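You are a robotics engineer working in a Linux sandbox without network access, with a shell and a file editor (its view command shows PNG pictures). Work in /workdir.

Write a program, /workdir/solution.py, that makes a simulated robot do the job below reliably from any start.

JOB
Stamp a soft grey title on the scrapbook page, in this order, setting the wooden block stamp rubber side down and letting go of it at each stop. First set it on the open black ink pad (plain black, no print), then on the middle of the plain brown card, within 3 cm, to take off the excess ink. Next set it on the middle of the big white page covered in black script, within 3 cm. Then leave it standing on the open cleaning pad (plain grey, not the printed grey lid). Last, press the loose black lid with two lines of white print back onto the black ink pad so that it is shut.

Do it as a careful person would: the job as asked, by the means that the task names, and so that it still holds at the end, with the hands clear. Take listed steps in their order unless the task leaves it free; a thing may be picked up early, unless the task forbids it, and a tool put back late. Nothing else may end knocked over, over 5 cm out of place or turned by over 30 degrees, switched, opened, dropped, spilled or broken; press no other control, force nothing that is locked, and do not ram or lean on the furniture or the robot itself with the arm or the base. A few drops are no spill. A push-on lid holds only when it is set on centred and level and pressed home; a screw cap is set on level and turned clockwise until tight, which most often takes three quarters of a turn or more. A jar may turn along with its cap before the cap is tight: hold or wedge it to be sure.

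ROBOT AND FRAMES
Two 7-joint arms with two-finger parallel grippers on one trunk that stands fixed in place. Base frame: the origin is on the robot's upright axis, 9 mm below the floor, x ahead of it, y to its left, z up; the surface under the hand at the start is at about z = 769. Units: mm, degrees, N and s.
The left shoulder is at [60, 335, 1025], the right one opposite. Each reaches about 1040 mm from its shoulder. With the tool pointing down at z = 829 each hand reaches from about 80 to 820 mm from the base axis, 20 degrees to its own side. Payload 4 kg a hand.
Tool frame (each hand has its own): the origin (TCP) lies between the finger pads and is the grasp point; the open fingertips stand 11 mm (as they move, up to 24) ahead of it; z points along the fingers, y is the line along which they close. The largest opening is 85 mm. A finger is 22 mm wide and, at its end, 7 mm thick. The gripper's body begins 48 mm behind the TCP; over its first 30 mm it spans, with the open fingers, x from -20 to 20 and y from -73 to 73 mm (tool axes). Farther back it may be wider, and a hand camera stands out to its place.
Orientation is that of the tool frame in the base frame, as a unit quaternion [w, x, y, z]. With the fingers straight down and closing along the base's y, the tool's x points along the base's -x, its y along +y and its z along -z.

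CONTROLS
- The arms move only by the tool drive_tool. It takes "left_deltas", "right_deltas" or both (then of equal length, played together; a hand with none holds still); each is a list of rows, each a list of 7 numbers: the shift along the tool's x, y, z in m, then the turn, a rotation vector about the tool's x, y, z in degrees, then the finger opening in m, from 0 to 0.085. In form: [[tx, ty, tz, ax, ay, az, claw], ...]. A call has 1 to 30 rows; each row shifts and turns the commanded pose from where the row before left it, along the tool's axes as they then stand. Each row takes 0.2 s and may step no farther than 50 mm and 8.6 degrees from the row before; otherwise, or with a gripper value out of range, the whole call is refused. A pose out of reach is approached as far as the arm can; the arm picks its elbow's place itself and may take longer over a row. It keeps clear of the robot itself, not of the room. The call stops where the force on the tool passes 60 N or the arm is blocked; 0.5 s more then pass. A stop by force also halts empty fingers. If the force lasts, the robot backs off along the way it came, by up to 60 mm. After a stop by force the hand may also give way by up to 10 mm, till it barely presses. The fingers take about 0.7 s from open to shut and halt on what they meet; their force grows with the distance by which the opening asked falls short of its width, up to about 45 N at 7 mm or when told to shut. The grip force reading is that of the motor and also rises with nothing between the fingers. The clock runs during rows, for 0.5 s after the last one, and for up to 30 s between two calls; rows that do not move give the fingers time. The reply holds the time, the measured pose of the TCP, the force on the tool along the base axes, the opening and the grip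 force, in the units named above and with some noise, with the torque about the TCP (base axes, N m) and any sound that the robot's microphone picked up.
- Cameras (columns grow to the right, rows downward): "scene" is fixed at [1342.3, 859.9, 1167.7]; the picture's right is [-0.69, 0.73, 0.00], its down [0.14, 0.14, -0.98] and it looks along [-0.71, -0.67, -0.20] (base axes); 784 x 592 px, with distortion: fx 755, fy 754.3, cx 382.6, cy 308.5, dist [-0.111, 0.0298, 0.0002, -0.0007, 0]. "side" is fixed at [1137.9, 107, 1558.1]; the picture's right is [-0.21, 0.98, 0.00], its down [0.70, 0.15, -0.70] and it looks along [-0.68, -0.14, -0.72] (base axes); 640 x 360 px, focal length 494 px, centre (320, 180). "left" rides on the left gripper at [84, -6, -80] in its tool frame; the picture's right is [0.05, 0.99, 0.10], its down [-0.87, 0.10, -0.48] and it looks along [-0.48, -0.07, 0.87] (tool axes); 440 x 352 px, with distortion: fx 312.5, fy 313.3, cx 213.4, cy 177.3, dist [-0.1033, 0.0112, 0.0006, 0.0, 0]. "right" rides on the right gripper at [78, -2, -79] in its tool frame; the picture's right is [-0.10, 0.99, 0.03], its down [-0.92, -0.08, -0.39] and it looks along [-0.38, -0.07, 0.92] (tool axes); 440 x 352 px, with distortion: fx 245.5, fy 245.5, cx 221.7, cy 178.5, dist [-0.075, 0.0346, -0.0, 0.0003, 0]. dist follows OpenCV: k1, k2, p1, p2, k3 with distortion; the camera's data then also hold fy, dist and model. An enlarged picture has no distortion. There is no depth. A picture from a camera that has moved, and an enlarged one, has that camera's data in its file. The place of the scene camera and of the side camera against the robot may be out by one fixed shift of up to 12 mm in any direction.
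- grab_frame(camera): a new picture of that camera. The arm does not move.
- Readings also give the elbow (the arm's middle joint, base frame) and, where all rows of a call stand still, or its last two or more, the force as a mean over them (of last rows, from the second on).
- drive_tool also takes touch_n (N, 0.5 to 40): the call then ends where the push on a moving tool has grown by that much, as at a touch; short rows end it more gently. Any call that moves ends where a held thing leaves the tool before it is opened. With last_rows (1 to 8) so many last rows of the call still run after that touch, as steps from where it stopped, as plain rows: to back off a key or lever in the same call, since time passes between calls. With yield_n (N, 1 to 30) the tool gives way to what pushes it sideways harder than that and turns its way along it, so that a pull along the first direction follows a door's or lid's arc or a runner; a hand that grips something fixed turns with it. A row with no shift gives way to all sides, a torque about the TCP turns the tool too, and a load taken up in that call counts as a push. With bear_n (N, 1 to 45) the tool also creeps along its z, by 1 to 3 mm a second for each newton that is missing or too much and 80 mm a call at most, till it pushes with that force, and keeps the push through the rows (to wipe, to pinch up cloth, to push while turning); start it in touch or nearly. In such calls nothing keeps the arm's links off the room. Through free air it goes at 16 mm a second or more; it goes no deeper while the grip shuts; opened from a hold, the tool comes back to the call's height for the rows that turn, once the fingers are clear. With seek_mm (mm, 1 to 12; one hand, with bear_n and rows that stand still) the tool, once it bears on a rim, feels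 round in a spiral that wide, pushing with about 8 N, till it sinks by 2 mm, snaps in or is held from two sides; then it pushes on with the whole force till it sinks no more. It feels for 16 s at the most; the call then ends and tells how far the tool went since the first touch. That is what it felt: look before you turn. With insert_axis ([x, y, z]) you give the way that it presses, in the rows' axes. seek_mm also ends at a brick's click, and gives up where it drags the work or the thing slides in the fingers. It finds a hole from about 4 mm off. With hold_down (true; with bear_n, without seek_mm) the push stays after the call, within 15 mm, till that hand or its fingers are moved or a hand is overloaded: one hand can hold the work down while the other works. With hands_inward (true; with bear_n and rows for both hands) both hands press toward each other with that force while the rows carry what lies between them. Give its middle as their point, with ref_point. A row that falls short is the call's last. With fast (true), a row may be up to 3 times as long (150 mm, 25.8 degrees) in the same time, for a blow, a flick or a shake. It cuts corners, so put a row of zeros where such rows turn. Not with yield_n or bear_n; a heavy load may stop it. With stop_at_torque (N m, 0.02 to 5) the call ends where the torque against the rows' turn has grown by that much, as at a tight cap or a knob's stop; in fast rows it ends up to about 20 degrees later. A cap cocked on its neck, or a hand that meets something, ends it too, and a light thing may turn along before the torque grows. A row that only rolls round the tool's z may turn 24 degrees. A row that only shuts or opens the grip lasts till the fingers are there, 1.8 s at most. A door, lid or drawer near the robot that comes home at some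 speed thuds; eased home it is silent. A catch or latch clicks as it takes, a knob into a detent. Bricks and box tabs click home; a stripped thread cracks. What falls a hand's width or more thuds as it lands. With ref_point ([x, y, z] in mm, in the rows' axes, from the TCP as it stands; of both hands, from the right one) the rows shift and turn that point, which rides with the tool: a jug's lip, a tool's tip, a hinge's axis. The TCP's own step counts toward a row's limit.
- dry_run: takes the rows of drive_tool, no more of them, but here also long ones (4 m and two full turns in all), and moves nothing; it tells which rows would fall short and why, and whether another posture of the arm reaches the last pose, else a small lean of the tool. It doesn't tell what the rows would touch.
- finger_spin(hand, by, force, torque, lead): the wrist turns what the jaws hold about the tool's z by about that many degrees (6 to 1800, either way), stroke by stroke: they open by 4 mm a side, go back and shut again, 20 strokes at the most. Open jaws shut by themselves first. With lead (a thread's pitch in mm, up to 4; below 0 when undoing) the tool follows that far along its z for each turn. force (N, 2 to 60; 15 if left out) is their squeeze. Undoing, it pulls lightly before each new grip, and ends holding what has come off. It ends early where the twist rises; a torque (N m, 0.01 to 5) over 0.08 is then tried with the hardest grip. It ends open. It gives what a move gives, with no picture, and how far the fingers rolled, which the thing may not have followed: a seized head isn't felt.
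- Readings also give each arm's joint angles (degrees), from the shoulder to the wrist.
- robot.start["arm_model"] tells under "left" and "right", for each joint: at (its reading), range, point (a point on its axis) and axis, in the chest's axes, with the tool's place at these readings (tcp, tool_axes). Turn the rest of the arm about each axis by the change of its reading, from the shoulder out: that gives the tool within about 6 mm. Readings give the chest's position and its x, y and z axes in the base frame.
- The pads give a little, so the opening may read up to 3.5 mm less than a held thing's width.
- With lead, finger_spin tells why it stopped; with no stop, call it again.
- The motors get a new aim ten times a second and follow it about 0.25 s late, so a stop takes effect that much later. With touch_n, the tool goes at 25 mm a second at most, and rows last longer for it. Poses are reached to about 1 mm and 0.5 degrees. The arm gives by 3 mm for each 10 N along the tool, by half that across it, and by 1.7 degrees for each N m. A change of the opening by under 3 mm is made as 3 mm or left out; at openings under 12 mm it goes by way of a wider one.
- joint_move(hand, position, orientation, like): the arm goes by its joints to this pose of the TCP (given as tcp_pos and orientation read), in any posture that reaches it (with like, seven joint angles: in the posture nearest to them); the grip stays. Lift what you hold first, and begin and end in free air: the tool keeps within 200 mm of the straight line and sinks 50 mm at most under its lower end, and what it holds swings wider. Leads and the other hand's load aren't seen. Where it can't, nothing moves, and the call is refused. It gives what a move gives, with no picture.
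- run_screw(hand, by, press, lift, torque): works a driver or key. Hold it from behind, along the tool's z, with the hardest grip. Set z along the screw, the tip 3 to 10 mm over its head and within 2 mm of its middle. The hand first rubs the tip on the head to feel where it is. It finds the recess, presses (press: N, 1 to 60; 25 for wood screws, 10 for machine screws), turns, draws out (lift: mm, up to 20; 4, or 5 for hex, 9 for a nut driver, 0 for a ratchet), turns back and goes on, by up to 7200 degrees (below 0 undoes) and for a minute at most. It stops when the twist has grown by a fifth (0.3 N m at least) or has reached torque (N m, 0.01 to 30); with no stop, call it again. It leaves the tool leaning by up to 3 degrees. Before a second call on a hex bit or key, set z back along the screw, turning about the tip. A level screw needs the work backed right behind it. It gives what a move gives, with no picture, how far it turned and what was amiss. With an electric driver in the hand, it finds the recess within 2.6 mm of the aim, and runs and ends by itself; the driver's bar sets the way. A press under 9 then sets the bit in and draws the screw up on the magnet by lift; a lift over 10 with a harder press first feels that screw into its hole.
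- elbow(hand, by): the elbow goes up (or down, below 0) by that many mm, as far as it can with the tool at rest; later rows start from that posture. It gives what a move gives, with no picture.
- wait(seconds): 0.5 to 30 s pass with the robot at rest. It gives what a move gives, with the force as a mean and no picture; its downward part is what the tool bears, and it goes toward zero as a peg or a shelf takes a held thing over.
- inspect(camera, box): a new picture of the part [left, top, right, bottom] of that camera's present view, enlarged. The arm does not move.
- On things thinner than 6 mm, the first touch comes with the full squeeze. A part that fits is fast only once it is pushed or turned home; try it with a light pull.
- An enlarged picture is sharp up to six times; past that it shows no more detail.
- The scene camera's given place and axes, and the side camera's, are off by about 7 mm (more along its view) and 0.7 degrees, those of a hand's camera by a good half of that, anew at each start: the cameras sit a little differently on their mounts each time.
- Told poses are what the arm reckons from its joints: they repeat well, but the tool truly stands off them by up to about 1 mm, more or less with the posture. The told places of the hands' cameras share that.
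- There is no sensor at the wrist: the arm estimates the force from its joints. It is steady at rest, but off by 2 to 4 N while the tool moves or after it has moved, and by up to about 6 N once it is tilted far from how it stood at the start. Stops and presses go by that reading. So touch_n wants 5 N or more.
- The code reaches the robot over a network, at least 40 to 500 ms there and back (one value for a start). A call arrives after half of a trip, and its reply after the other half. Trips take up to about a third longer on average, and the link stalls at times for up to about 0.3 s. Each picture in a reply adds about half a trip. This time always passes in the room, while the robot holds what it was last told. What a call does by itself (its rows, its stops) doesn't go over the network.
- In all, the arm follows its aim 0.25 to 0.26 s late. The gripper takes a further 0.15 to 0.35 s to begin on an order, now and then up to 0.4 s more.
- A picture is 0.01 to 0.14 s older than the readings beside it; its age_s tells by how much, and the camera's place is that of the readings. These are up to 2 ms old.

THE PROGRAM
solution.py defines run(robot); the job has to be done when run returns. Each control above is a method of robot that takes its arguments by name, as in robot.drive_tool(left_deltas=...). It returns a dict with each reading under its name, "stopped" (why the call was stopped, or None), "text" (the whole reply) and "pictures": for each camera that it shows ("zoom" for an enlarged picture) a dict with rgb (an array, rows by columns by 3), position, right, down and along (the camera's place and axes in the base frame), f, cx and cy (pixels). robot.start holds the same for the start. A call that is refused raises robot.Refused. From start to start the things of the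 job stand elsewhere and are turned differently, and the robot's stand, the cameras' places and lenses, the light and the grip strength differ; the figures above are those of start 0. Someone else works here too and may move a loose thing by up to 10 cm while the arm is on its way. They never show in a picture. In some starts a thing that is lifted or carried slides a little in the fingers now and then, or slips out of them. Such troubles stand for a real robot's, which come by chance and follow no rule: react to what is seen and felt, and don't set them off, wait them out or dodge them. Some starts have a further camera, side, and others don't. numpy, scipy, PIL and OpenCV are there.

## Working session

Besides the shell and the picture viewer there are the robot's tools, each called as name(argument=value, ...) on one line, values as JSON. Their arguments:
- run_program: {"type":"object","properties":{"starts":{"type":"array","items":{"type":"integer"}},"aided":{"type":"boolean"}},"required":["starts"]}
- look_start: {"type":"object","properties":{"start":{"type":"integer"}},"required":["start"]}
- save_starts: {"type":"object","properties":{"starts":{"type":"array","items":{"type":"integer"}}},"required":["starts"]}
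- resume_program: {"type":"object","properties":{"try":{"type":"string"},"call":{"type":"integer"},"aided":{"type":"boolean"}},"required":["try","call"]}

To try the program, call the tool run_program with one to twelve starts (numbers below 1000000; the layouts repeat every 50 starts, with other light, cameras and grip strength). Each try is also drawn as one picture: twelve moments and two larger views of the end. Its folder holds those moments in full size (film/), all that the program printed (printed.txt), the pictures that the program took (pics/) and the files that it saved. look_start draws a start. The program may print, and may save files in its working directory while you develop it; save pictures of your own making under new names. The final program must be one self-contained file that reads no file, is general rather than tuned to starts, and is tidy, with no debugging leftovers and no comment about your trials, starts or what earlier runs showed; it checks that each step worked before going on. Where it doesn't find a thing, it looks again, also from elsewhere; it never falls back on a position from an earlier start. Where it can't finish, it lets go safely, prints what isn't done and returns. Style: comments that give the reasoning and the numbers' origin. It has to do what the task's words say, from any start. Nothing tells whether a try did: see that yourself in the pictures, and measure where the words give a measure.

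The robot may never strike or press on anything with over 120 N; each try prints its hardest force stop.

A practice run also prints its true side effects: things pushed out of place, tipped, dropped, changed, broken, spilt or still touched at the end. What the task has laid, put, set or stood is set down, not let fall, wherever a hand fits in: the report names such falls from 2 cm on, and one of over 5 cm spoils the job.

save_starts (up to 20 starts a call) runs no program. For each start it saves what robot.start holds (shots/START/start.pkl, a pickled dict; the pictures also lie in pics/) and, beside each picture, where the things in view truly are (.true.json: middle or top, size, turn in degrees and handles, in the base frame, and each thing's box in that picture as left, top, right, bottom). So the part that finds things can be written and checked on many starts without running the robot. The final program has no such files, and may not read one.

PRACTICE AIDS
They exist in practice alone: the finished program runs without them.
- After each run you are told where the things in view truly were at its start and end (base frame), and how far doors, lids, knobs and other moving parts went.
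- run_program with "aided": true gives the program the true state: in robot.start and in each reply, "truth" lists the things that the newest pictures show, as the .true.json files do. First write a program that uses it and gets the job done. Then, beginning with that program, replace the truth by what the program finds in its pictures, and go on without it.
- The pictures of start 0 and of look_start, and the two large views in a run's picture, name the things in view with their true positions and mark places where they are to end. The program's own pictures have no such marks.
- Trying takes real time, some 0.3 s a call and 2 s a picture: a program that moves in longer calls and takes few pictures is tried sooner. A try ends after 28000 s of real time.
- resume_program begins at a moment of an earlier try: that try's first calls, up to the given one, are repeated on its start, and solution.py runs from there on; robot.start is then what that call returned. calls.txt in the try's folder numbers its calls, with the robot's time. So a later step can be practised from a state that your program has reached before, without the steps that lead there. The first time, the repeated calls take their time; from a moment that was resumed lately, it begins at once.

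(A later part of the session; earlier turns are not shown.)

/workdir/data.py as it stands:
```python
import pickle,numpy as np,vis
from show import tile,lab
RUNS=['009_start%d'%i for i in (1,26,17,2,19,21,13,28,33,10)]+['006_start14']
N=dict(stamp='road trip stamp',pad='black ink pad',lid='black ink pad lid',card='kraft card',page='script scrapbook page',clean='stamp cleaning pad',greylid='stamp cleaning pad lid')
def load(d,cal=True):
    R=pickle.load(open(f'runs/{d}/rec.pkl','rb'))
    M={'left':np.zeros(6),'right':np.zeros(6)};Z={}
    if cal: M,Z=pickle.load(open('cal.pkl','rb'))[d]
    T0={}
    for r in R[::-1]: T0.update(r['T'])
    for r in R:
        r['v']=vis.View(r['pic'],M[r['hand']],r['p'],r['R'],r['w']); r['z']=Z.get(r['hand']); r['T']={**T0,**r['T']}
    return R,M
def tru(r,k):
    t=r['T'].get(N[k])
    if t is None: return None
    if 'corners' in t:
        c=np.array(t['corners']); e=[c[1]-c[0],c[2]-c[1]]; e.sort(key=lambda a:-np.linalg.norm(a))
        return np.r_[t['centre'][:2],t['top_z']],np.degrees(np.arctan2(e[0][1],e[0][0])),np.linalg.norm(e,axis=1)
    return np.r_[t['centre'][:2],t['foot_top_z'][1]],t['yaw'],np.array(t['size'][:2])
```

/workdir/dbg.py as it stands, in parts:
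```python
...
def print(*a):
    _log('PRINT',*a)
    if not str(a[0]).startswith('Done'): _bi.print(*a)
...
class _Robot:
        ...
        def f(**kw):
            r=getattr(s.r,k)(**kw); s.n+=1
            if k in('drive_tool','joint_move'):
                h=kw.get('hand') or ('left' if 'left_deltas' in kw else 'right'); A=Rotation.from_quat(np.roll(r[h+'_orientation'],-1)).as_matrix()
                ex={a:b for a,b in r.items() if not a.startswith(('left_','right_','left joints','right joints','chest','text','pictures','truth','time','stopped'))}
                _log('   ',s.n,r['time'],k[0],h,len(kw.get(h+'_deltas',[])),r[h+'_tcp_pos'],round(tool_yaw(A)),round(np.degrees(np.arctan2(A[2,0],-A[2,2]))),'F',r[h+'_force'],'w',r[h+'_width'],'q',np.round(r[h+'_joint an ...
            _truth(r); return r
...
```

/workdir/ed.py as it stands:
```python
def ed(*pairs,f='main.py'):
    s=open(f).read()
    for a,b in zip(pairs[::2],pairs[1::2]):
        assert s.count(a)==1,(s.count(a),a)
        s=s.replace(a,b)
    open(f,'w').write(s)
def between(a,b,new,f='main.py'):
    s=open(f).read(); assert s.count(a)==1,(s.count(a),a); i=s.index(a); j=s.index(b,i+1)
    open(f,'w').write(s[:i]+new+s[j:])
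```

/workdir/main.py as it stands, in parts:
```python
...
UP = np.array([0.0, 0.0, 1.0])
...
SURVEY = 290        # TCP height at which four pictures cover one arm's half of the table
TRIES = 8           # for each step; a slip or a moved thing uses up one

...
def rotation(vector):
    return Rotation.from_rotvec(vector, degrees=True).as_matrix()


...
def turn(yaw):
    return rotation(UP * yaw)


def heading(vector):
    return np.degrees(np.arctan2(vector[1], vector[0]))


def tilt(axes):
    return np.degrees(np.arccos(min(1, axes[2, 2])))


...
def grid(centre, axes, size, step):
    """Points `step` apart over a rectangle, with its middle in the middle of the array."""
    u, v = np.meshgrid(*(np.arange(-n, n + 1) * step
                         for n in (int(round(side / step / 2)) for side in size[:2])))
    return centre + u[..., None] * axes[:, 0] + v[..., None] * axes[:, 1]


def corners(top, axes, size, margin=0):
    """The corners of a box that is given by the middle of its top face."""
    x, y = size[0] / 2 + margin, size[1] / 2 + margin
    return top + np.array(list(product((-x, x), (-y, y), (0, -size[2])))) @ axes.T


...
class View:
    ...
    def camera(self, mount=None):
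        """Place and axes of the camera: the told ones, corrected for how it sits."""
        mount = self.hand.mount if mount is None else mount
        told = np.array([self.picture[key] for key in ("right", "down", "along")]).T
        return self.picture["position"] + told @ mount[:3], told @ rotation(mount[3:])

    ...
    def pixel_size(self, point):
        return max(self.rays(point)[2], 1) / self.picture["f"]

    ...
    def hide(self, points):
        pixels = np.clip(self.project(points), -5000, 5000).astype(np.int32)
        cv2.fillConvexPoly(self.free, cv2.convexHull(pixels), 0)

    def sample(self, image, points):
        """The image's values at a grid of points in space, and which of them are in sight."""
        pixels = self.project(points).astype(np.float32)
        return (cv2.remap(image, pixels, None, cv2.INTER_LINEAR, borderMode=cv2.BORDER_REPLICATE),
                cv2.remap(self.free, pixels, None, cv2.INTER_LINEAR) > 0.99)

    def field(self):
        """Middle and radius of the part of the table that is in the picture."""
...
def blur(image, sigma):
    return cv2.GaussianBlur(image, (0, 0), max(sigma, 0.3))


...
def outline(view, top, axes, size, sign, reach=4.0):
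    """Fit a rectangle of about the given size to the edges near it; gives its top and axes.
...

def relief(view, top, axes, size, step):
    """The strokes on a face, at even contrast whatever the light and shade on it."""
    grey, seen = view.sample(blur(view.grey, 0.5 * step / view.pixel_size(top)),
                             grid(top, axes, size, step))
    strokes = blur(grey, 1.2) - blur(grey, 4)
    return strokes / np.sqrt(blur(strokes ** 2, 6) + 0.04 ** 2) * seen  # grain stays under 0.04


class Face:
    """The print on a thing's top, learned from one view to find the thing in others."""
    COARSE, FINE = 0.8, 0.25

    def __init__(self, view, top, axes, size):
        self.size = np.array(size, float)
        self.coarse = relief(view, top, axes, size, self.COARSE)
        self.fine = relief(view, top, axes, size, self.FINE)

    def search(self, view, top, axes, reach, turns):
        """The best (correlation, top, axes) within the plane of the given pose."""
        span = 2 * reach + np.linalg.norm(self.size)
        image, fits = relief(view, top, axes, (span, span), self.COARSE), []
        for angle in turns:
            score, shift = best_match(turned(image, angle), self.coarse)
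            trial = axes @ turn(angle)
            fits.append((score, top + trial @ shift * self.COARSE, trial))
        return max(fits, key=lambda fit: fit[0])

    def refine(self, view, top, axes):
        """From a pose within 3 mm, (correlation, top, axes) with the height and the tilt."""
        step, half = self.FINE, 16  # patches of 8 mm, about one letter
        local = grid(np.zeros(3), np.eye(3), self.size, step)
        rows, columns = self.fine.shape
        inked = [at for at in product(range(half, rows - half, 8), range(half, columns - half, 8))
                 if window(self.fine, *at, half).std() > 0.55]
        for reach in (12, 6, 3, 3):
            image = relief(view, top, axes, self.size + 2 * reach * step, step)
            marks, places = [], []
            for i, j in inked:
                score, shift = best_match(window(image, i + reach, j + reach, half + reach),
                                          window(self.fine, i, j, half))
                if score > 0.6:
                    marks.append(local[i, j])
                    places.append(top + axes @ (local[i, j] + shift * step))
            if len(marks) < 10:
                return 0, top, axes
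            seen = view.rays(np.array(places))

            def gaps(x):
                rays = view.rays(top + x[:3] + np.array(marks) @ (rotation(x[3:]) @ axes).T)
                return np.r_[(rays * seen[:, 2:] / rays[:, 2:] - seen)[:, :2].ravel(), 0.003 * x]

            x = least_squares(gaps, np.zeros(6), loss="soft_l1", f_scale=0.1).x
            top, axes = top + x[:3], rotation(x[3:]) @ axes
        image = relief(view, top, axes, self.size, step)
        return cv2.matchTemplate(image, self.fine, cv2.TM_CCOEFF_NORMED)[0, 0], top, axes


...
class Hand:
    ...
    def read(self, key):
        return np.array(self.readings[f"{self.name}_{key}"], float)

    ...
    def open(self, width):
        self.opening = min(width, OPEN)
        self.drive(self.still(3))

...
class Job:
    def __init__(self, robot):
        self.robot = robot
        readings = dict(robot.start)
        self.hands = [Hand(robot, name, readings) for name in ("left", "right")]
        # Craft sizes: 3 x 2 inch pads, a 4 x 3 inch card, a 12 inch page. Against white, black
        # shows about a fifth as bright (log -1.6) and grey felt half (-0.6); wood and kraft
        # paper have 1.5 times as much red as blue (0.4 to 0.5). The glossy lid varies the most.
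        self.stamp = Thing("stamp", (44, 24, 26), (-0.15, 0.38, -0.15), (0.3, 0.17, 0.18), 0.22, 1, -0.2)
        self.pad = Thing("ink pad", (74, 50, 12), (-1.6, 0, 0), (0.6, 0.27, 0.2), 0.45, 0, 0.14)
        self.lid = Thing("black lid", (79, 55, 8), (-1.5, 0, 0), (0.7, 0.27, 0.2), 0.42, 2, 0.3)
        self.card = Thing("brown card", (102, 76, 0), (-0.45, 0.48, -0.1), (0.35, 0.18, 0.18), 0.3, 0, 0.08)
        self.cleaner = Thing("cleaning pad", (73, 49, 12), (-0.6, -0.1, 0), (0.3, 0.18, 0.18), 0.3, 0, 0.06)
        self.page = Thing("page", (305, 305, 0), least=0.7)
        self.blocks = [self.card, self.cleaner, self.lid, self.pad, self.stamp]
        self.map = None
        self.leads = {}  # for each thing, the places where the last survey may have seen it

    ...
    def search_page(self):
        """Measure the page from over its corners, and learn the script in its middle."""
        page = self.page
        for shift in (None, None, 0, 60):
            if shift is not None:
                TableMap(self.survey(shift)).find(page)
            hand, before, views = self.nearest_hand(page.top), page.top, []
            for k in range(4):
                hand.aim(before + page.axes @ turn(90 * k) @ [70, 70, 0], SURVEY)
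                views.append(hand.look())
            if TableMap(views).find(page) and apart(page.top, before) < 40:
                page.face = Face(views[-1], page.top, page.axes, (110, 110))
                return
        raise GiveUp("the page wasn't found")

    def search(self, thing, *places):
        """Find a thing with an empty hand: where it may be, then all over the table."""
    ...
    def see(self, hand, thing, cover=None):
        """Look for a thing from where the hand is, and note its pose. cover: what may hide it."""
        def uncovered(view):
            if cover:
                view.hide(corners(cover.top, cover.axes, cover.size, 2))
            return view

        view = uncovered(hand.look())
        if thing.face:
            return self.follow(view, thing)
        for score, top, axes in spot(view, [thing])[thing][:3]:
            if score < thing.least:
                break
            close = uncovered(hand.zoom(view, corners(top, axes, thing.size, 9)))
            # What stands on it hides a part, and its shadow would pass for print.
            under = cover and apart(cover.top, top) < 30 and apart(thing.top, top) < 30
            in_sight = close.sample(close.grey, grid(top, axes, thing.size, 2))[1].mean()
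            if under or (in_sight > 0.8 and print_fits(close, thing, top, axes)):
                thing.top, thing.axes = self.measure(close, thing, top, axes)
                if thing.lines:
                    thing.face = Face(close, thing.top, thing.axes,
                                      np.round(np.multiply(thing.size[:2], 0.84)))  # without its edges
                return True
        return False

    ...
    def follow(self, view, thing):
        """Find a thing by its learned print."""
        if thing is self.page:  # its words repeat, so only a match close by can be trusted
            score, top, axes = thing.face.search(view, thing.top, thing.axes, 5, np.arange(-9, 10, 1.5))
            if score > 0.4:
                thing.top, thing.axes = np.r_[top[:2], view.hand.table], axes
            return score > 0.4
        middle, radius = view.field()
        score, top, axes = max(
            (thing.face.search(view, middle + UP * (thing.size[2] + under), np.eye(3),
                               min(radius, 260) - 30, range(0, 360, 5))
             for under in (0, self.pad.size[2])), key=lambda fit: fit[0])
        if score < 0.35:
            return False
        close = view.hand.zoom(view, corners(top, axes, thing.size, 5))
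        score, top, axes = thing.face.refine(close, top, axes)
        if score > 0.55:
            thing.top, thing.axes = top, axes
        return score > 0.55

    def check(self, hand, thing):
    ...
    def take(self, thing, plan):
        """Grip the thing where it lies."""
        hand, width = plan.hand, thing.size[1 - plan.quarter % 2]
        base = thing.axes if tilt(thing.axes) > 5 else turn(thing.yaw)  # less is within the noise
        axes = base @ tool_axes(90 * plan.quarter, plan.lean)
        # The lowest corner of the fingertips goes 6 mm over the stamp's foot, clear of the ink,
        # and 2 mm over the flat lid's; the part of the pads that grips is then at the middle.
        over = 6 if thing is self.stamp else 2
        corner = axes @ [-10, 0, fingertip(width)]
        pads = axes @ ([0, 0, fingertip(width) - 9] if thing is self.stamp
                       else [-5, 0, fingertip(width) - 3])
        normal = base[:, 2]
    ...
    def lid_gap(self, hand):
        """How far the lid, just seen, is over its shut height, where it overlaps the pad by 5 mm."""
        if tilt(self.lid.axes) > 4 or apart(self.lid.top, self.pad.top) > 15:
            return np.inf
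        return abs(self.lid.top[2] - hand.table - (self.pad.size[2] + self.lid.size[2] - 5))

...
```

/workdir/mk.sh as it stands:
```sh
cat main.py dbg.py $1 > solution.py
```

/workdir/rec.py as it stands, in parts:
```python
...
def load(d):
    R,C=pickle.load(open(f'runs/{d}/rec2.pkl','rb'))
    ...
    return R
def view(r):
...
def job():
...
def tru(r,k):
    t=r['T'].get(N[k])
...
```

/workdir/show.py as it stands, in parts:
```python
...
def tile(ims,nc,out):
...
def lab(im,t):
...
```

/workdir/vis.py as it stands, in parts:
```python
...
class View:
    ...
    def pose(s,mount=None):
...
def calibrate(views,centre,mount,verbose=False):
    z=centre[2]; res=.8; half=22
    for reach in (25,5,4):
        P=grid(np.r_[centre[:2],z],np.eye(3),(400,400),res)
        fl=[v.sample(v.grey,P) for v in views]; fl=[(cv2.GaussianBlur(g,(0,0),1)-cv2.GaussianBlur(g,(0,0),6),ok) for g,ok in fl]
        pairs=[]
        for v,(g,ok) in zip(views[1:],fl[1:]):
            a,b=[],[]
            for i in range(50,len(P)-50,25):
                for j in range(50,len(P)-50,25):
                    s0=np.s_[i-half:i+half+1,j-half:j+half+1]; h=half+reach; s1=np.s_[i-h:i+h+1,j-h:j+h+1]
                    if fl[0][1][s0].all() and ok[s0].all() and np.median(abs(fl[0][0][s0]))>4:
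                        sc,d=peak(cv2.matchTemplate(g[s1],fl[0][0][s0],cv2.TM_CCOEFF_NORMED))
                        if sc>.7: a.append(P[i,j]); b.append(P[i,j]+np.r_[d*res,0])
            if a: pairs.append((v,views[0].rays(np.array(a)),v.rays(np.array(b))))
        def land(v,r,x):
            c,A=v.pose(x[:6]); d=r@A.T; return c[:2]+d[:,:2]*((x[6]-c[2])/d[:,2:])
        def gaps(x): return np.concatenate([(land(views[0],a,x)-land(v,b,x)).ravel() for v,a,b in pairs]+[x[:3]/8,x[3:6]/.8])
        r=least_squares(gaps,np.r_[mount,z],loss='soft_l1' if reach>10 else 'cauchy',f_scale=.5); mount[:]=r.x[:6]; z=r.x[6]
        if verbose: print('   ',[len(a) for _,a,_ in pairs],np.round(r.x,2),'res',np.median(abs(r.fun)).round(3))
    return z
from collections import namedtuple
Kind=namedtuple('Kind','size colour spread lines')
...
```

```bash
cd /workdir && cat >> rec.py <<'E'
OLD=['009_start%d'%i for i in (1,26,17,2,19,21,13,28,33,10)]+['006_start14']
def load_old(d):
    R=pickle.load(open(f'runs/{d}/rec.pkl','rb')); M,Z=pickle.load(open('cal.pkl','rb'))[d]
    for i,r in enumerate(R): r['cal']=M[r['hand']],Z[r['hand']]; r['i']=i; r['zoom']='dist' not in r['pic']; r['pic']['rgb']=cv2.imencode('.png',r['pic']['rgb'])[1]
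    return R
E
cat > t_follow.py <<'E'
from rec import *
from main import *
J=job(); t=J.stamp
for d in OLD:
  R=load_old(d); F=None; out=[]
  for a,r in zip(R,R[1:]):
    if r['tag'] not in('prez stamp','lostz stamp'): continue
    top,axes=tru(r,'stamp'); z=view(r); v=view(a)
    if F is None:
        P,A=outline(z,top+[1,1,0],axes@turn(2),t.size,0); print(d,P-top); F=Face(z,P,A,(37,20)); continue
    m,rad=v.field()
    se=lambda:max((F.search(v,m+UP*(26+u),np.eye(3),min(rad,260)-30,range(0,360,5)) for u in (0,12)),key=lambda f:f[0])
    s,P,A=se(); s2,P,A=F.refine(z,P,A)
    v.hide(corners(top,axes,t.size,5)); f,P1,A1=se(); f2,P1,A1=F.refine(v,P1,A1)
    print('   %.2f %.2f'%(s,s2),P-top,round(tilt(A),1),' false %.2f %.2f'%(f,f2),round(tilt(A1)))
E
python3 t_follow.py
```

```text
009_start1 [0.51 0.54 0.  ]
   0.80 0.99 [0.47 0.44 0.55] 1.9  false 0.71 0.00 0
   0.86 0.99 [ 1.38 -0.17  0.24] 0.5  false 0.68 0.00 0
   0.92 0.99 [0.83 0.44 0.06] 0.3  false 0.68 0.00 0
   0.84 0.99 [ 1.07  0.03 -0.18] 1.9  false 0.72 0.00 0
009_start26 [ 0.21 -0.75  0.  ]
   0.73 0.98 [ 0.04 -0.6  -0.34] 0.7  false 0.68 0.00 0
   0.77 0.94 [ 0.43 -0.93  2.79] 1.9  false 0.66 0.18 3
   0.89 0.97 [-1.06  0.09  3.73] 0.9  false 0.69 0.00 0
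   0.81 0.97 [-0.91 -0.31  2.9 ] 0.7  false 0.68 0.00 0
009_start17 [0.2  0.37 0.  ]
   0.82 1.00 [-0.03 -0.06 -0.33] 0.5  false 0.68 0.00 0
   0.89 1.00 [-0.29 -0.11 -0.76] 0.2  false 0.65 0.00 0
   0.95 1.00 [ 0.1  -0.3  -0.17] 0.5  false 0.71 0.00 0
   0.82 0.99 [ 0.85 -0.53 -0.1 ] 1.9  false 0.64 0.00 0
009_start2 [-1.63  0.75  0.  ]
   0.81 1.00 [-0.69  0.41 -0.1 ] 2.7  false 0.71 0.00 0
   0.90 0.99 [-1.16  1.22  0.57] 1.2  false 0.67 0.00 0
   0.95 1.00 [-0.76  0.57  0.47] 1.1  false 0.68 0.00 0
   0.87 1.00 [-1.06  0.86  0.58] 2.9  false 0.66 0.00 0
009_start19 [-0.42 -1.25  0.  ]
   0.84 0.99 [-0.19 -0.01 -1.42] 3.1  false 0.66 0.00 0
   0.84 0.99 [-0.4   0.58 -0.96] 1.5  false 0.65 0.00 0
   0.90 0.99 [-0.53 -0.33 -0.71] 1.4  false 0.66 0.00 0
   0.85 0.99 [-0.18 -0.21 -1.13] 3.9  false 0.71 0.00 0
009_start21 [-0.04 -0.08  0.  ]
   0.85 0.99 [ 0.22  0.61 -0.45] 2.6  false 0.68 0.00 0
   0.92 0.99 [ 0.59 -0.49 -0.94] 0.6  false 0.65 0.00 0
   0.96 0.99 [ 0.    0.45 -0.77] 0.2  false 0.67 0.00 5
   0.90 0.99 [ 0.48  0.24 -0.63] 2.3  false 0.70 0.00 0
009_start13 [ 0.3  -1.15  0.  ]
   0.83 0.99 [ 0.16 -0.04  0.08] 0.6  false 0.68 0.00 0
   0.89 0.99 [ 0.56 -0.67  0.67] 1.6  false 0.70 0.00 0
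   0.88 0.99 [ 0.9  -0.61  0.74] 1.2  false 0.69 0.00 0
   0.87 0.99 [ 0.88 -0.33  0.79] 1.0  false 0.62 0.00 0
   0.92 0.99 [ 0.13 -0.25  0.44] 2.0  false 0.65 0.00 0
   0.85 0.99 [ 0.09 -0.27  0.33] 2.1  false 0.71 0.00 0
009_start28 [-0.92 -0.06  0.  ]
   0.82 0.99 [ 0.14 -0.12 -0.5 ] 9.1  false 0.70 0.00 0
   0.88 0.99 [ 0.32 -0.36 -0.6 ] 6.4  false 0.68 0.00 0
   0.90 0.99 [-0.   -0.46 -1.01] 4.0  false 0.68 0.00 0
   0.85 0.99 [ 0.26 -0.76 -1.78] 2.6  false 0.65 0.00 0
   0.88 0.99 [ 0.46  0.23 -1.3 ] 4.2  false 0.68 0.00 0
   0.88 0.99 [ 0.76 -0.59 -0.86] 6.1  false 0.67 0.00 0
009_start33 [0.53 0.24 0.  ]
   0.83 0.99 [-1.01  0.49 -0.01] 3.0  false 0.71 0.00 0
   0.83 0.98 [ 0.19  0.24 -0.27] 1.1  false 0.66 0.00 0
   0.87 0.99 [-0.53  0.49 -0.46] 0.9  false 0.70 0.00 0
   0.86 0.99 [-0.44  0.65 -0.32] 0.9  false 0.68 0.00 0
   0.86 0.99 [ 0.01  0.62 -0.23] 2.1  false 0.70 0.00 0
   0.86 0.99 [ 0.28  0.56 -0.33] 1.4  false 0.68 0.00 0
   0.89 0.99 [-0.3   0.43 -0.03] 1.0  false 0.71 0.00 0
   0.84 0.99 [-0.31  1.07 -0.68] 0.6  false 0.70 0.00 0
009_start10 [ 0.02 -0.02  0.  ]
   0.82 0.97 [-0.58 -0.9  -0.18] 1.8  false 0.63 0.00 0
   0.75 0.90 [-1.53  0.73 -0.09] 1.8  false 0.56 0.00 0
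006_start14 [1.62 0.05 0.  ]
   0.89 1.00 [ 1.62  0.15 -0.45] 0.1  false 0.75 0.00 0
   0.88 1.00 [ 1.76 -0.47  0.34] 0.2  false 0.70 0.00 0
   0.83 0.95 [ 0.48 -1.48  0.  ] 0.8  false 0.67 0.00 0
   0.88 0.98 [ 0.57 -0.99 -1.6 ] 1.1  false 0.67 0.00 0
```

```bash
cd /workdir && cat > t_x.py <<'E'
from rec import *
from main import *
ims=[]
for d in ('009_start26','009_start28'):
  R=load_old(d)
  for a,r in zip(R,R[1:]):
    if r['tag'] in('prez stamp',):
        z=view(r); top,axes=tru(r,'stamp'); print(r['hand'],z.grey.shape,r['pic']['f'],round(r['pic']['f']/a['pic']['f'],3),r['pic']['age_s'])
        ims.append(lab(z.sample(z.rgb,grid(top,axes,(60,40),.15))[0][::-1],d))
tile(ims,4,'o.png')
E
python3 t_x.py
```

```text
left (351, 440) 831.9 3.025 0.101
left (351, 440) 830.0 3.018 0.092
right (351, 440) 824.8 3.263 0.103
right (351, 440) 953.0 3.77 0.085
right (351, 440) 894.2 3.537 0.091
left (351, 440) 800.6 2.804 0.033
right (351, 440) 763.0 2.512 0.034
right (351, 440) 805.9 2.654 0.035
right (351, 440) 799.6 2.633 0.034
right (351, 440) 825.0 2.716 0.014
right (351, 440) 780.6 2.57 0.025
```

View /workdir/o.png

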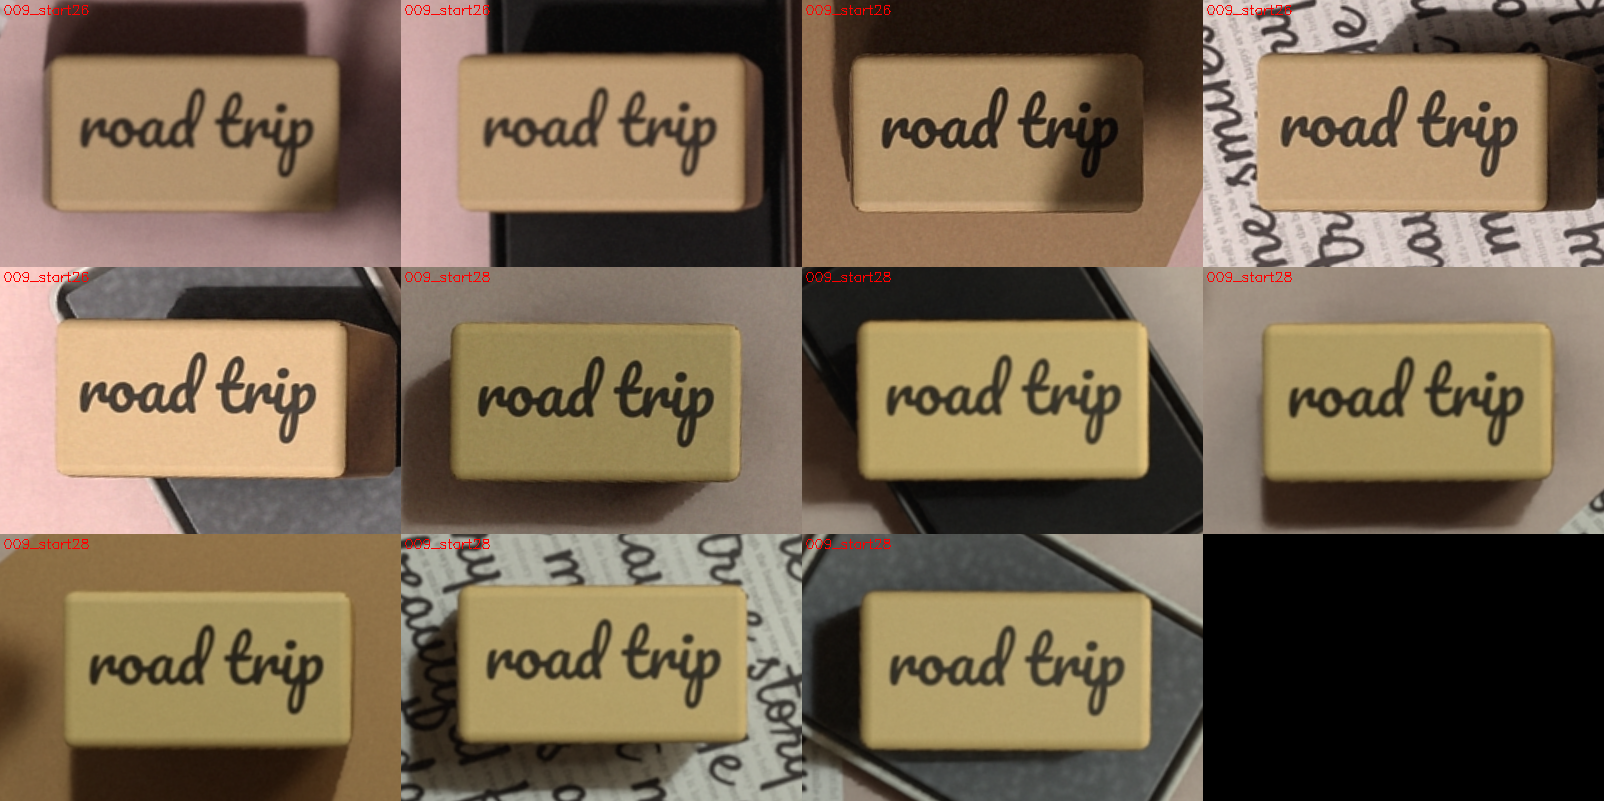

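```bash
cd /workdir && python3 - <<'E'
from ed import *
between('def relief(view, top','    def search(self, view, top','''class Face:
    """The print on a thing's top, learned from one view to find the thing in others."""
    COARSE, FINE = 0.8, 0.25

    def __init__(self, view, thing, size):
        self.size, self.sign = np.array(size, float), np.sign(thing.ink).item()
        self.coarse = self.strokes(view, thing.top, thing.axes, size, self.COARSE)
        self.fine = self.strokes(view, thing.top, thing.axes, size, self.FINE)

    def strokes(self, view, top, axes, size, step):
        """Only what is as thin as print, at even contrast: edges and shadows drop out."""
        grey, seen = view.sample(blur(view.grey, 0.5 * step / view.pixel_size(top)),
                                 grid(top, axes, size, step))
        pen = np.ones((int(2 / step + 5) | 1,) * 2)  # 2 mm for a stroke, and five steps of blur
        ink = cv2.morphologyEx(blur(self.sign * grey, 1), cv2.MORPH_TOPHAT, pen)
        ink = blur(ink, 0.7) - blur(ink, 4)
        return ink / np.sqrt(blur(ink ** 2, 6) + 0.04 ** 2) * seen  # grain stays under 0.04

''')
ed("image, fits = relief(view,","image, fits = self.strokes(view,",
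"image = relief(view, top, axes, self.size + 2","image = self.strokes(view, top, axes, self.size + 2",
"image = relief(view, top, axes, self.size, step)","image = self.strokes(view, top, axes, self.size, step)",
"Face(views[-1], page.top, page.axes, (110, 110))","Face(views[-1], page, (110, 110))",
'''Face(close, thing.top, thing.axes,
                                      np.round(np.multiply(thing.size[:2], 0.84)))  # without its edges''','''Face(close, thing, np.round(np.multiply(thing.size[:2], 0.85)))''',
'least=0.7)','least=0.7, ink=-1)',
'''        for reach in (12, 6, 3, 3):
''','''        normal = axes[:, 2]
        for reach in (12, 6, 3, 3):
''',
'''                rays = view.rays(top + x[:3] + np.array(marks) @ (rotation(x[3:]) @ axes).T)
                return np.r_[(rays * seen[:, 2:] / rays[:, 2:] - seen)[:, :2].ravel(), 0.003 * x]
''','''                trial = rotation(x[3:]) @ axes
                rays = view.rays(top + x[:3] + np.array(marks) @ trial.T)
                # Seen from straight above a slight tilt hardly shows, so lean on the expected one.
                return np.r_[(rays * seen[:, 2:] / rays[:, 2:] - seen)[:, :2].ravel(),
                             trial[:, 2] - normal]
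''')
ed("F=Face(z,P,A,(37,20))","t.top,t.axes=P,A; F=Face(z,t,(37,20))","print('   %.2f %.2f'%(s,s2),P-top,round(tilt(A),1),' false %.2f %.2f'%(f,f2),round(tilt(A1)))","out.append([s,s2,*(P-top),tilt(A),f,f2])\n  print(np.min(out,0),np.max(out,0))","print(d,P-top);","",f='t_follow.py')
E
python3 t_follow.py
```

```text
[ 0.92  0.99  0.5  -0.17  0.09  0.05  0.66  0.  ] [0.94 0.99 1.39 0.44 0.85 0.28 0.72 0.  ]
[ 0.89  0.96 -1.12 -0.92 -0.24  0.28  0.63  0.  ] [0.91 0.98 0.43 0.11 3.85 1.73 0.7  0.  ]
[ 0.92  1.   -0.29 -0.53 -0.79  0.26  0.6   0.  ] [ 0.95  1.    0.85 -0.05 -0.1   1.11  0.7   0.  ]
[ 0.89  1.   -1.16  0.41 -0.07  0.47  0.63  0.  ] [ 0.95  1.   -0.69  1.22  0.59  1.27  0.66  0.  ]
[ 0.92  0.99 -0.53 -0.33 -1.27  1.35  0.62  0.  ] [ 0.96  0.99 -0.17  0.58 -0.75  2.32  0.68  0.  ]
[ 0.92  0.99  0.   -0.49 -0.94  0.27  0.65  0.  ] [ 0.96  0.99  0.59  0.61 -0.44  0.67  0.68  0.  ]
[ 0.9   0.99  0.09 -0.67  0.25  1.13  0.63  0.  ] [ 0.95  0.99  0.91 -0.04  0.86  1.8   0.66  0.  ]
[ 0.91  0.99  0.   -0.77 -1.73  1.54  0.64  0.  ] [ 0.95  0.99  0.76  0.23 -0.57  4.36  0.67  0.  ]
[ 0.91  0.99 -1.01  0.25 -0.47  0.48  0.65  0.  ] [0.95 0.99 0.28 1.06 0.02 1.62 0.7  0.  ]
[ 0.91  0.97 -1.55 -0.92 -0.31  0.95  0.55  0.  ] [ 0.92  0.99 -0.6   0.77 -0.25  2.14  0.63  0.  ]
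[ 0.92  0.99  0.49 -1.49 -1.56  0.08  0.65  0.  ] [0.96 1.   1.76 0.15 0.34 0.91 0.69 0.  ]
```

```bash
cd /workdir && cat > t_f.py <<'E'
import re
s=open('vis.py').read()
s=s.replace("c,A=v.pose(x[:6]); d=r@A.T;","c,A=v.pose(x[:6]); d=(r*[1,1,1+x[7]/100])@A.T;").replace("np.r_[mount,z],loss","np.r_[mount,z,0],loss").replace("    return z\n","    return z,r.x[7],np.median(abs(r.fun))\n")
import vis; exec(s,vis.__dict__)
from data import *
np.set_printoptions(suppress=True,linewidth=200)
for d in RUNS:
    R,M=load(d,False)
    for h in M:
        vs=[r['v'] for r in R if r['tag']=='calib' and r['hand']==h]; sv=[r['v'] for r in R if r['tag']=='survey' and r['hand']==h]
        c,A=vs[0].pose(); P=c+A[:,2]*(765-c[2])/A[2,2]
        z,f,res=vis.calibrate(vs+sv,P,M[h]); print(d,h,M[h].round(2),round(z-R[0]['T'][N['page']]['top_z'],1),'f%',round(f,2),round(res,3))
E
python3 t_f.py
```

```text
009_start1 left [ 2.05  1.83 -0.01 -0.18  0.19  0.21] -0.4 f% -0.15 0.102
009_start1 right [-1.08 -4.94 -0.94 -0.1  -0.31  0.26] -0.5 f% 0.02 0.106
009_start26 left [-0.95  0.16 -0.7   0.    0.09 -0.03] -0.1 f% 0.17 0.086
009_start26 right [ 0.37  1.98 -3.78 -0.16 -0.25  0.08] 0.6 f% 0.09 0.091
009_start17 left [ 1.97 -0.85 -4.78  0.06 -0.33 -0.13] 0.4 f% -0.52 0.078
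009_start17 right [-1.27 -1.58 -4.14  0.04  0.08 -0.55] 0.1 f% -0.06 0.072
009_start2 left [0.48 3.18 1.27 0.22 0.5  0.22] -1.0 f% 0.18 0.15
009_start2 right [-2.69  4.71  1.65 -0.18  0.01  0.14] 0.5 f% 0.14 0.177
009_start19 left [ 3.07  1.86 -6.87 -0.24 -0.39  0.02] -0.1 f% -0.05 0.122
009_start19 right [ 0.09 -2.76 -0.73  0.27  0.02 -0.15] -0.3 f% -0.09 0.098
009_start21 left [ 0.5  -0.3  -8.13 -0.19  0.22  0.  ] -0.3 f% 0.27 0.106
009_start21 right [ 1.   -2.33 -0.99  0.04  0.34 -0.22] -0.5 f% -0.1 0.158
009_start13 left [ 2.67  0.51  1.81 -0.37 -0.24 -0.07] 0.6 f% 0.12 0.035
009_start13 right [-0.58 -3.15 -5.88  0.16 -0.03  0.15] 0.1 f% -0.05 0.124
009_start28 left [ 2.73 -0.85  3.42 -0.57 -0.73 -0.22] -1.0 f% -0.2 0.103
009_start28 right [ 3.54  1.28 -4.77  0.61  0.33 -0.01] -1.1 f% -0.01 0.12
009_start33 left [ 5.58  1.62  4.27 -0.21 -0.07  0.26] -0.0 f% -0.03 0.132
009_start33 right [ 3.13  3.39 -6.26  0.03 -0.13 -0.32] -0.7 f% 0.0 0.157
009_start10 left [-0.54  3.62 -1.87 -0.31  0.02 -0.12] -0.0 f% 0.13 0.074
009_start10 right [ 1.25  2.27 -3.11  0.02 -0.33  0.22] -0.2 f% 0.1 0.201
006_start14 left [ 0.39 -1.76  3.55  0.18 -0.67  0.17] -0.2 f% -0.35 0.283
006_start14 right [ 3.02  3.89 -8.75 -0.6   0.32  0.13] 0.2 f% 0.14 0.058
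```

```bash
cd /workdir && cat > t_x.py <<'E'
from rec import *
from main import *
for d in OLD[:2]+OLD[7:8]:
  R=load_old(d)
  for a,r in zip(R,R[1:]):
    if r['tag'] in('prez stamp','prez lid','heldz lid'):
        k='stamp' if 'stamp' in r['tag'] else 'black lid'
        z=view(r); v=view(a); top,axes=tru(r,k); A=v.camera()[1]; P=grid(top,turn(heading(A[:,0])),(60,56),.25)
        g0=v.sample(np.exp(v.grey),P)[0]; g1=blur(z.sample(np.exp(z.grey),P)[0],2); g0=g0-blur(g0,12); g1=g1-blur(g1,12)
        cc,W=cv2.findTransformECC(g0,g1,np.eye(2,3,dtype=np.float32),cv2.MOTION_AFFINE,(3,100,1e-6)); c=np.array(g0.shape[::-1])//2
        print(d,r['hand'],r['tag'],round(cc,2),(W[:,:2]-np.eye(2)).ravel()*100,(W@np.r_[c,1]-c)*.25)
E
python3 t_x.py; grep -E "^[0-9]|PLAN" runs/009_start26/log.txt | sed -n '24,26p;52,56p' | cut -c1-150
```

```text
009_start1 right prez stamp 0.97 [ 0.12  0.25 -0.41 -0.05] [-0.02 -0.03]
009_start1 right prez stamp 0.98 [ 0.69  0.11 -0.2  -0.07] [-0.02 -0.09]
009_start1 right prez stamp 0.98 [-0.14  0.04  0.28  0.04] [-0.07  0.02]
009_start1 right prez stamp 0.98 [ 0.06 -0.08 -0.04  0.05] [-0.04  0.01]
009_start1 right prez stamp 0.98 [-0.05 -0.08  0.02  0.  ] [-0.05  0.  ]
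009_start1 right prez lid 0.96 [-0.14 -0.06 -0.01 -0.07] [-0.02 -0.07]
009_start1 right heldz lid 0.99 [-0.04  0.02  0.02  0.1 ] [ 0.01 -0.06]
009_start1 right heldz lid 0.99 [-0.11  0.01  0.03 -0.07] [-0.02 -0.02]
009_start26 left prez stamp 0.98 [-0.52  0.24  0.03  0.14] [-0.09  0.05]
009_start26 left prez stamp 0.99 [-1.7   0.14  0.12  0.95] [-0.03  0.08]
009_start26 right prez stamp 0.97 [-0.64 -0.09  0.27  0.23] [-0.04 -0.02]
009_start26 right prez stamp 0.98 [-0.05  0.01 -0.03  0.1 ] [-0.01 -0.01]
009_start26 right prez stamp 0.99 [-0.06 -0.   -0.05  0.21] [-0.03  0.  ]
009_start26 left prez lid 0.96 [-0.13  0.13 -0.    0.73] [-0.01 -0.06]
009_start26 left heldz lid 0.99 [-0.1  -0.06  0.02 -0.18] [-0.02 -0.02]
009_start26 left heldz lid 0.99 [-0.03 -0.08  0.03 -0.03] [ 0.01 -0.04]
009_start28 left prez stamp 0.98 [ 0.3  -0.03  0.15  0.08] [-0.   -0.03]
009_start28 right prez stamp 0.99 [-0.07  0.2   0.12 -0.17] [ 0.08 -0.01]
009_start28 right prez stamp 0.99 [0.02 0.03 0.04 0.21] [ 0.04 -0.12]
009_start28 right prez stamp 0.99 [-0.33 -0.    0.67 -0.21] [-0.02 -0.04]
009_start28 right prez stamp 0.98 [0.01 0.06 0.03 0.02] [ 0.01 -0.04]
009_start28 right prez stamp 0.99 [-0.04  0.07 -0.07 -0.16] [-0.01 -0.01]
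009_start28 right prez lid 0.99 [-0.15 -0.    0.04  0.03] [-0.    0.03]
009_start28 right heldz lid 0.99 [ 0.06 -0.01 -0.03 -0.05] [ 0.01 -0.05]
009_start28 right heldz lid 0.99 [-0.1  -0.    0.   -0.12] [-0.02 -0.12]
105.8 right [ 420. -430. 1020.] 0 15 err [ 0.2  0.  -0.4] F [0.1, 1.1, -1.5] w 85.1 0.1 q [-89  11 -78 111   9  52   8]  
PLAN pad 1.090982573505556 left (-63.0, -56.0, 19, 24)
110.2 left [644.  -3. 863.] -63 19 err [ 1.4  0.4 -0.1] F [-1.1, 1.6, -0.8] w 85.1 0.0 q [ 34  49  20  71 -35  52  60]  
160.4 left [ 536. -395.  898.] -60 43 err [-1.1 -0.7 -0.1] F [-0.2, 1.2, -2.5] w 45.9 0.0 q [ 68  62  35  52 -57  35  36]  
166.9 left [ 420.  430. 1020.] 0 15 err [0.  0.4 0.5] F [0.7, 0.5, -1.2] w 85.1 0.1 q [ 92   1 116 114  -9  53  28]  
170.2 right [ 554. -397.  863.] -60 19 err [-0.2 -1.   0.2] F [1.7, 0.1, 1.8] w 85.1 0.0 q [ -3  33  -8 103  34  41 -89]  
173.2 right [ 554. -423.  835.] -60 19 err [ 0.1 -0.7 -0.3] F [1.2, 0.6, 0.8] w 46.5 0.0 q [ -5  35  -6 105  36  35 -89]  
175.4 right [ 554. -423.  800.] -60 19 err [-0.   0.2 -0.6] F [0.7, 1.1, 1.6] w 45.9 0.0 q [ -3  39  -3 106  38  31 -92]  
```

```bash
cd /workdir && python3 - <<'E'
from ed import *
ed('''np.sign(thing.ink).item()
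''','''np.sign(thing.ink).item()
        self.scale = 1.0  # true size over learned size, which is true distance over measured one
''',
'''        normal = axes[:, 2]
''','''        camera, normal = view.camera()[0], axes[:, 2]
        top = camera + (top - camera) / self.scale
''',
'''        return cv2.matchTemplate(image, self.fine, cv2.TM_CCOEFF_NORMED)[0, 0], top, axes
''','''        score = cv2.matchTemplate(image, self.fine, cv2.TM_CCOEFF_NORMED)[0, 0]
        return score, camera + (top - camera) * self.scale, axes

    def settle(self, view, top, z):
        """Where a known height tells the distance better than the print's size, go by that."""
        camera = view.camera()[0]
        ratio = (z - camera[2]) / (top[2] - camera[2])
        self.scale *= ratio
        return camera + (top - camera) * ratio
''',
'''        if score < 0.35:
            return False
''','''        if score < 0.5:
            return False
''',
'''        if score > 0.55:
            thing.top, thing.axes = top, axes
        return score > 0.55
''','''        if score < 0.55:  # the page's script can pass the coarse match, but not the fine one
            return False
        for under in (0, self.pad.size[2]) if thing is self.stamp else (0,):
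            z = view.hand.table + under + thing.size[2]
            if abs(top[2] - z) < 4.5 and tilt(axes) < LEVEL:
                top, axes = thing.face.settle(view, top, z), turn(heading(axes[:, 0]))
        thing.top, thing.axes = top, axes
        return True
''',
'''TRIES = 8 ''','''LEVEL = 5           # a tilt that is seen from above counts from here on; less may be noise
TRIES = 8 ''',
"tilt(thing.axes) > 5 else turn(thing.yaw)  # less is within the noise","tilt(thing.axes) > LEVEL else turn(thing.yaw)",
"tilt(self.lid.axes) > 4","tilt(self.lid.axes) > LEVEL")
E
sh mk.sh
```

```text
(no output)
```

run_program(starts=[1], aided=true)

```text
start 1: the program ran to its end; ended at 697 s after 424 calls; force stops 0; side effects: none; picture: runs/012_start1/film.png
truly, at the start (base frame, mm): road trip stamp middle [585.0, 20.0, 779.0], turned -163.0 degrees; black ink pad middle [729.0, -30.0, 772.0], turned 59.0 degrees; kraft card middle [599.0, -466.0, 766.0], its own corners [[547.0, -430.0, 766.0], [550.0, -506.0, 766.0], [651.0, -502.0, 766.0], [648.0, -426.0, 766.0]], 100% lying open; script scrapbook page middle [670.0, -248.0, 766.0], its own corners [[518.0, -95.0, 766.0], [517.0, -400.0, 766.0], [822.0, -401.0, 766.0], [823.0, -96.0, 766.0]], 100% lying open; stamp cleaning pad middle [808.0, -281.0, 772.0], turned 123.0 degrees; mint card middle [543.0, 155.0, 766.0], its own corners [[491.0, 190.0, 766.0], [494.0, 114.0, 766.0], [596.0, 119.0, 766.0], [592.0, 195.0, 766.0]], 100% lying open; paper burnisher middle [565.0, 69.0, 769.0], turned 2.0 degrees; glue stick cap middle [641.0, 309.0, 845.0], turned -114.0 degrees; ink dauber middle [495.0, 320.0, 794.0], turned -90.0 degrees; glue stick middle [641.0, 309.0, 806.0],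 turned -114.0 degrees; pink dotted paper middle [707.0, 172.0, 767.0], its own corners [[623.0, 241.0, 767.0], [638.0, 89.0, 767.0], [790.0, 104.0, 767.0], [775.0, 256.0, 767.0]], 100% lying open; green sprig paper middle [713.0, 180.0, 766.0], its own corners [[636.0, 256.0, 766.0], [637.0, 103.0, 766.0], [790.0, 105.0, 766.0], [788.0, 257.0, 766.0]], 100% lying open; yellow check paper middle [719.0, 188.0, 766.0], its own corners [[649.0, 270.0, 766.0], [637.0, 118.0, 766.0], [789.0, 106.0, 766.0], [801.0, 258.0, 766.0]], 100% lying open; embossing crank middle [723.0, 345.0, 889.0], turned to 0.0 degrees (shut 0.0, open 1440.0); embossing folder's lid middle [611.0, 443.0, 804.0], turned to -0.0 degrees (shut 0.0, open 110.0); embossing folder middle [614.0, 444.0, 799.0], slid to 0.0 (shut 0.0, open 200.0)
truly, at the end (base frame, mm): road trip stamp middle [809.0, -282.0, 791.0], turned 144.0 degrees; black ink pad middle [727.0, -25.0, 772.0], turned 60.0 degrees; kraft card middle [599.0, -466.0, 766.0], its own corners [[547.0, -430.0, 766.0], [550.0, -506.0, 766.0], [651.0, -502.0, 766.0], [648.0, -426.0, 766.0]], 100% lying open; script scrapbook page middle [670.0, -248.0, 766.0], its own corners [[518.0, -95.0, 766.0], [517.0, -400.0, 766.0], [822.0, -401.0, 766.0], [823.0, -96.0, 766.0]], 100% lying open; stamp cleaning pad middle [808.0, -281.0, 772.0], turned 123.0 degrees; narrow paper strip middle [544.0, -620.0, 778.0], its own corners [[496.0, -607.0, 777.0], [494.0, -616.0, 777.0], [593.0, -634.0, 779.0], [594.0, -625.0, 779.0]], 100% lying open; embossing folder's lid middle [611.0, 443.0, 804.0], turned to -0.0 degrees (shut 0.0, open 110.0); floral die cut middle [555.0, -623.0, 780.0], its own corners [[548.0, -601.0, 780.0], [542.0, -643.0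, 780.0], [561.0, -645.0, 780.0], [567.0, -604.0, 780.0]], 100% lying open; sage flowered scrap middle [508.0, -632.0, 777.0], its own corners [[492.0, -615.0, 777.0], [489.0, -647.0, 777.0], [525.0, -650.0, 778.0], [528.0, -618.0, 778.0]], 100% lying open; black paper pennant middle [531.0, -638.0, 779.0], its own corners [[536.0, -625.0, 780.0], [523.0, -640.0, 779.0], [537.0, -644.0, 780.0], [536.0, -625.0, 780.0]], 100% lying open; yellow honeycomb tag middle [582.0, -615.0, 779.0], its own corners [[579.0, -598.0, 779.0], [572.0, -631.0, 780.0], [589.0, -633.0, 780.0], [588.0, -599.0, 779.0]], 100% lying open; embossing folder middle [614.0, 444.0, 799.0], slid to 0.0 (shut 0.0, open 200.0); long white offcut middle [419.0, -561.0, 764.0], its own corners [[411.0, -482.0, 764.0], [419.0, -640.0, 764.0], [428.0, -639.0, 764.0], [420.0, -482.0, 764.0]], 100% lying open; orange paper strip middle [577.0, -643.0, 780.0], its own corners [[530.0, -634.0, 781.0], [530.0, -645.0, 781.0], [624.0, -651.0, 780.0], [625.0, -641.0, 780.0]], 100% lying open; kraft paper strip middle [521.0, -672.0, 780.0], its own corners [[518.0, -634.0, 780.0], [512.0, -709.0, 779.0], [524.0, -710.0, 779.0], [530.0, -635.0, 780.0]], 100% lying open; white square card middle [562.0, -662.0, 779.0], its own corners [[528.0, -620.0, 779.0], [520.0, -696.0, 778.0], [595.0, -704.0, 779.0], [603.0, -628.0, 779.0]], 100% lying open
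truly, parts that move: embossing crank turns from 0 (shut) to 1440 (open) degrees: 0 at the start, 0 to 0 on the way, 0 at the end; embossing folder's lid turns from 0 (shut) to 110 (open) degrees: -0 at the start, -0 to -0 on the way, -0 at the end; embossing folder slides from 0 (shut) to 200 (open) mm: 0 at the start, 0 to 0 on the way, 0 at the end; album cover turns from 0 (shut) to 180 (open) degrees: -0 at the start, -0 to -0 on the way, -0 at the end; paper pad's cover turns from 0 (shut) to 180 (open) degrees: -0 at the start, -0 to -0 on the way, -0 at the end
black lid onto ink pad: it didn't sink over the felt; looking again
black lid onto ink pad: it didn't sink over the felt; looking again
black lid onto ink pad: it didn't sink over the felt; looking again
black lid onto ink pad: it didn't go home; looking again
black lid onto ink pad: it didn't go home; looking again
black lid onto ink pad: it didn't go home; looking again
```

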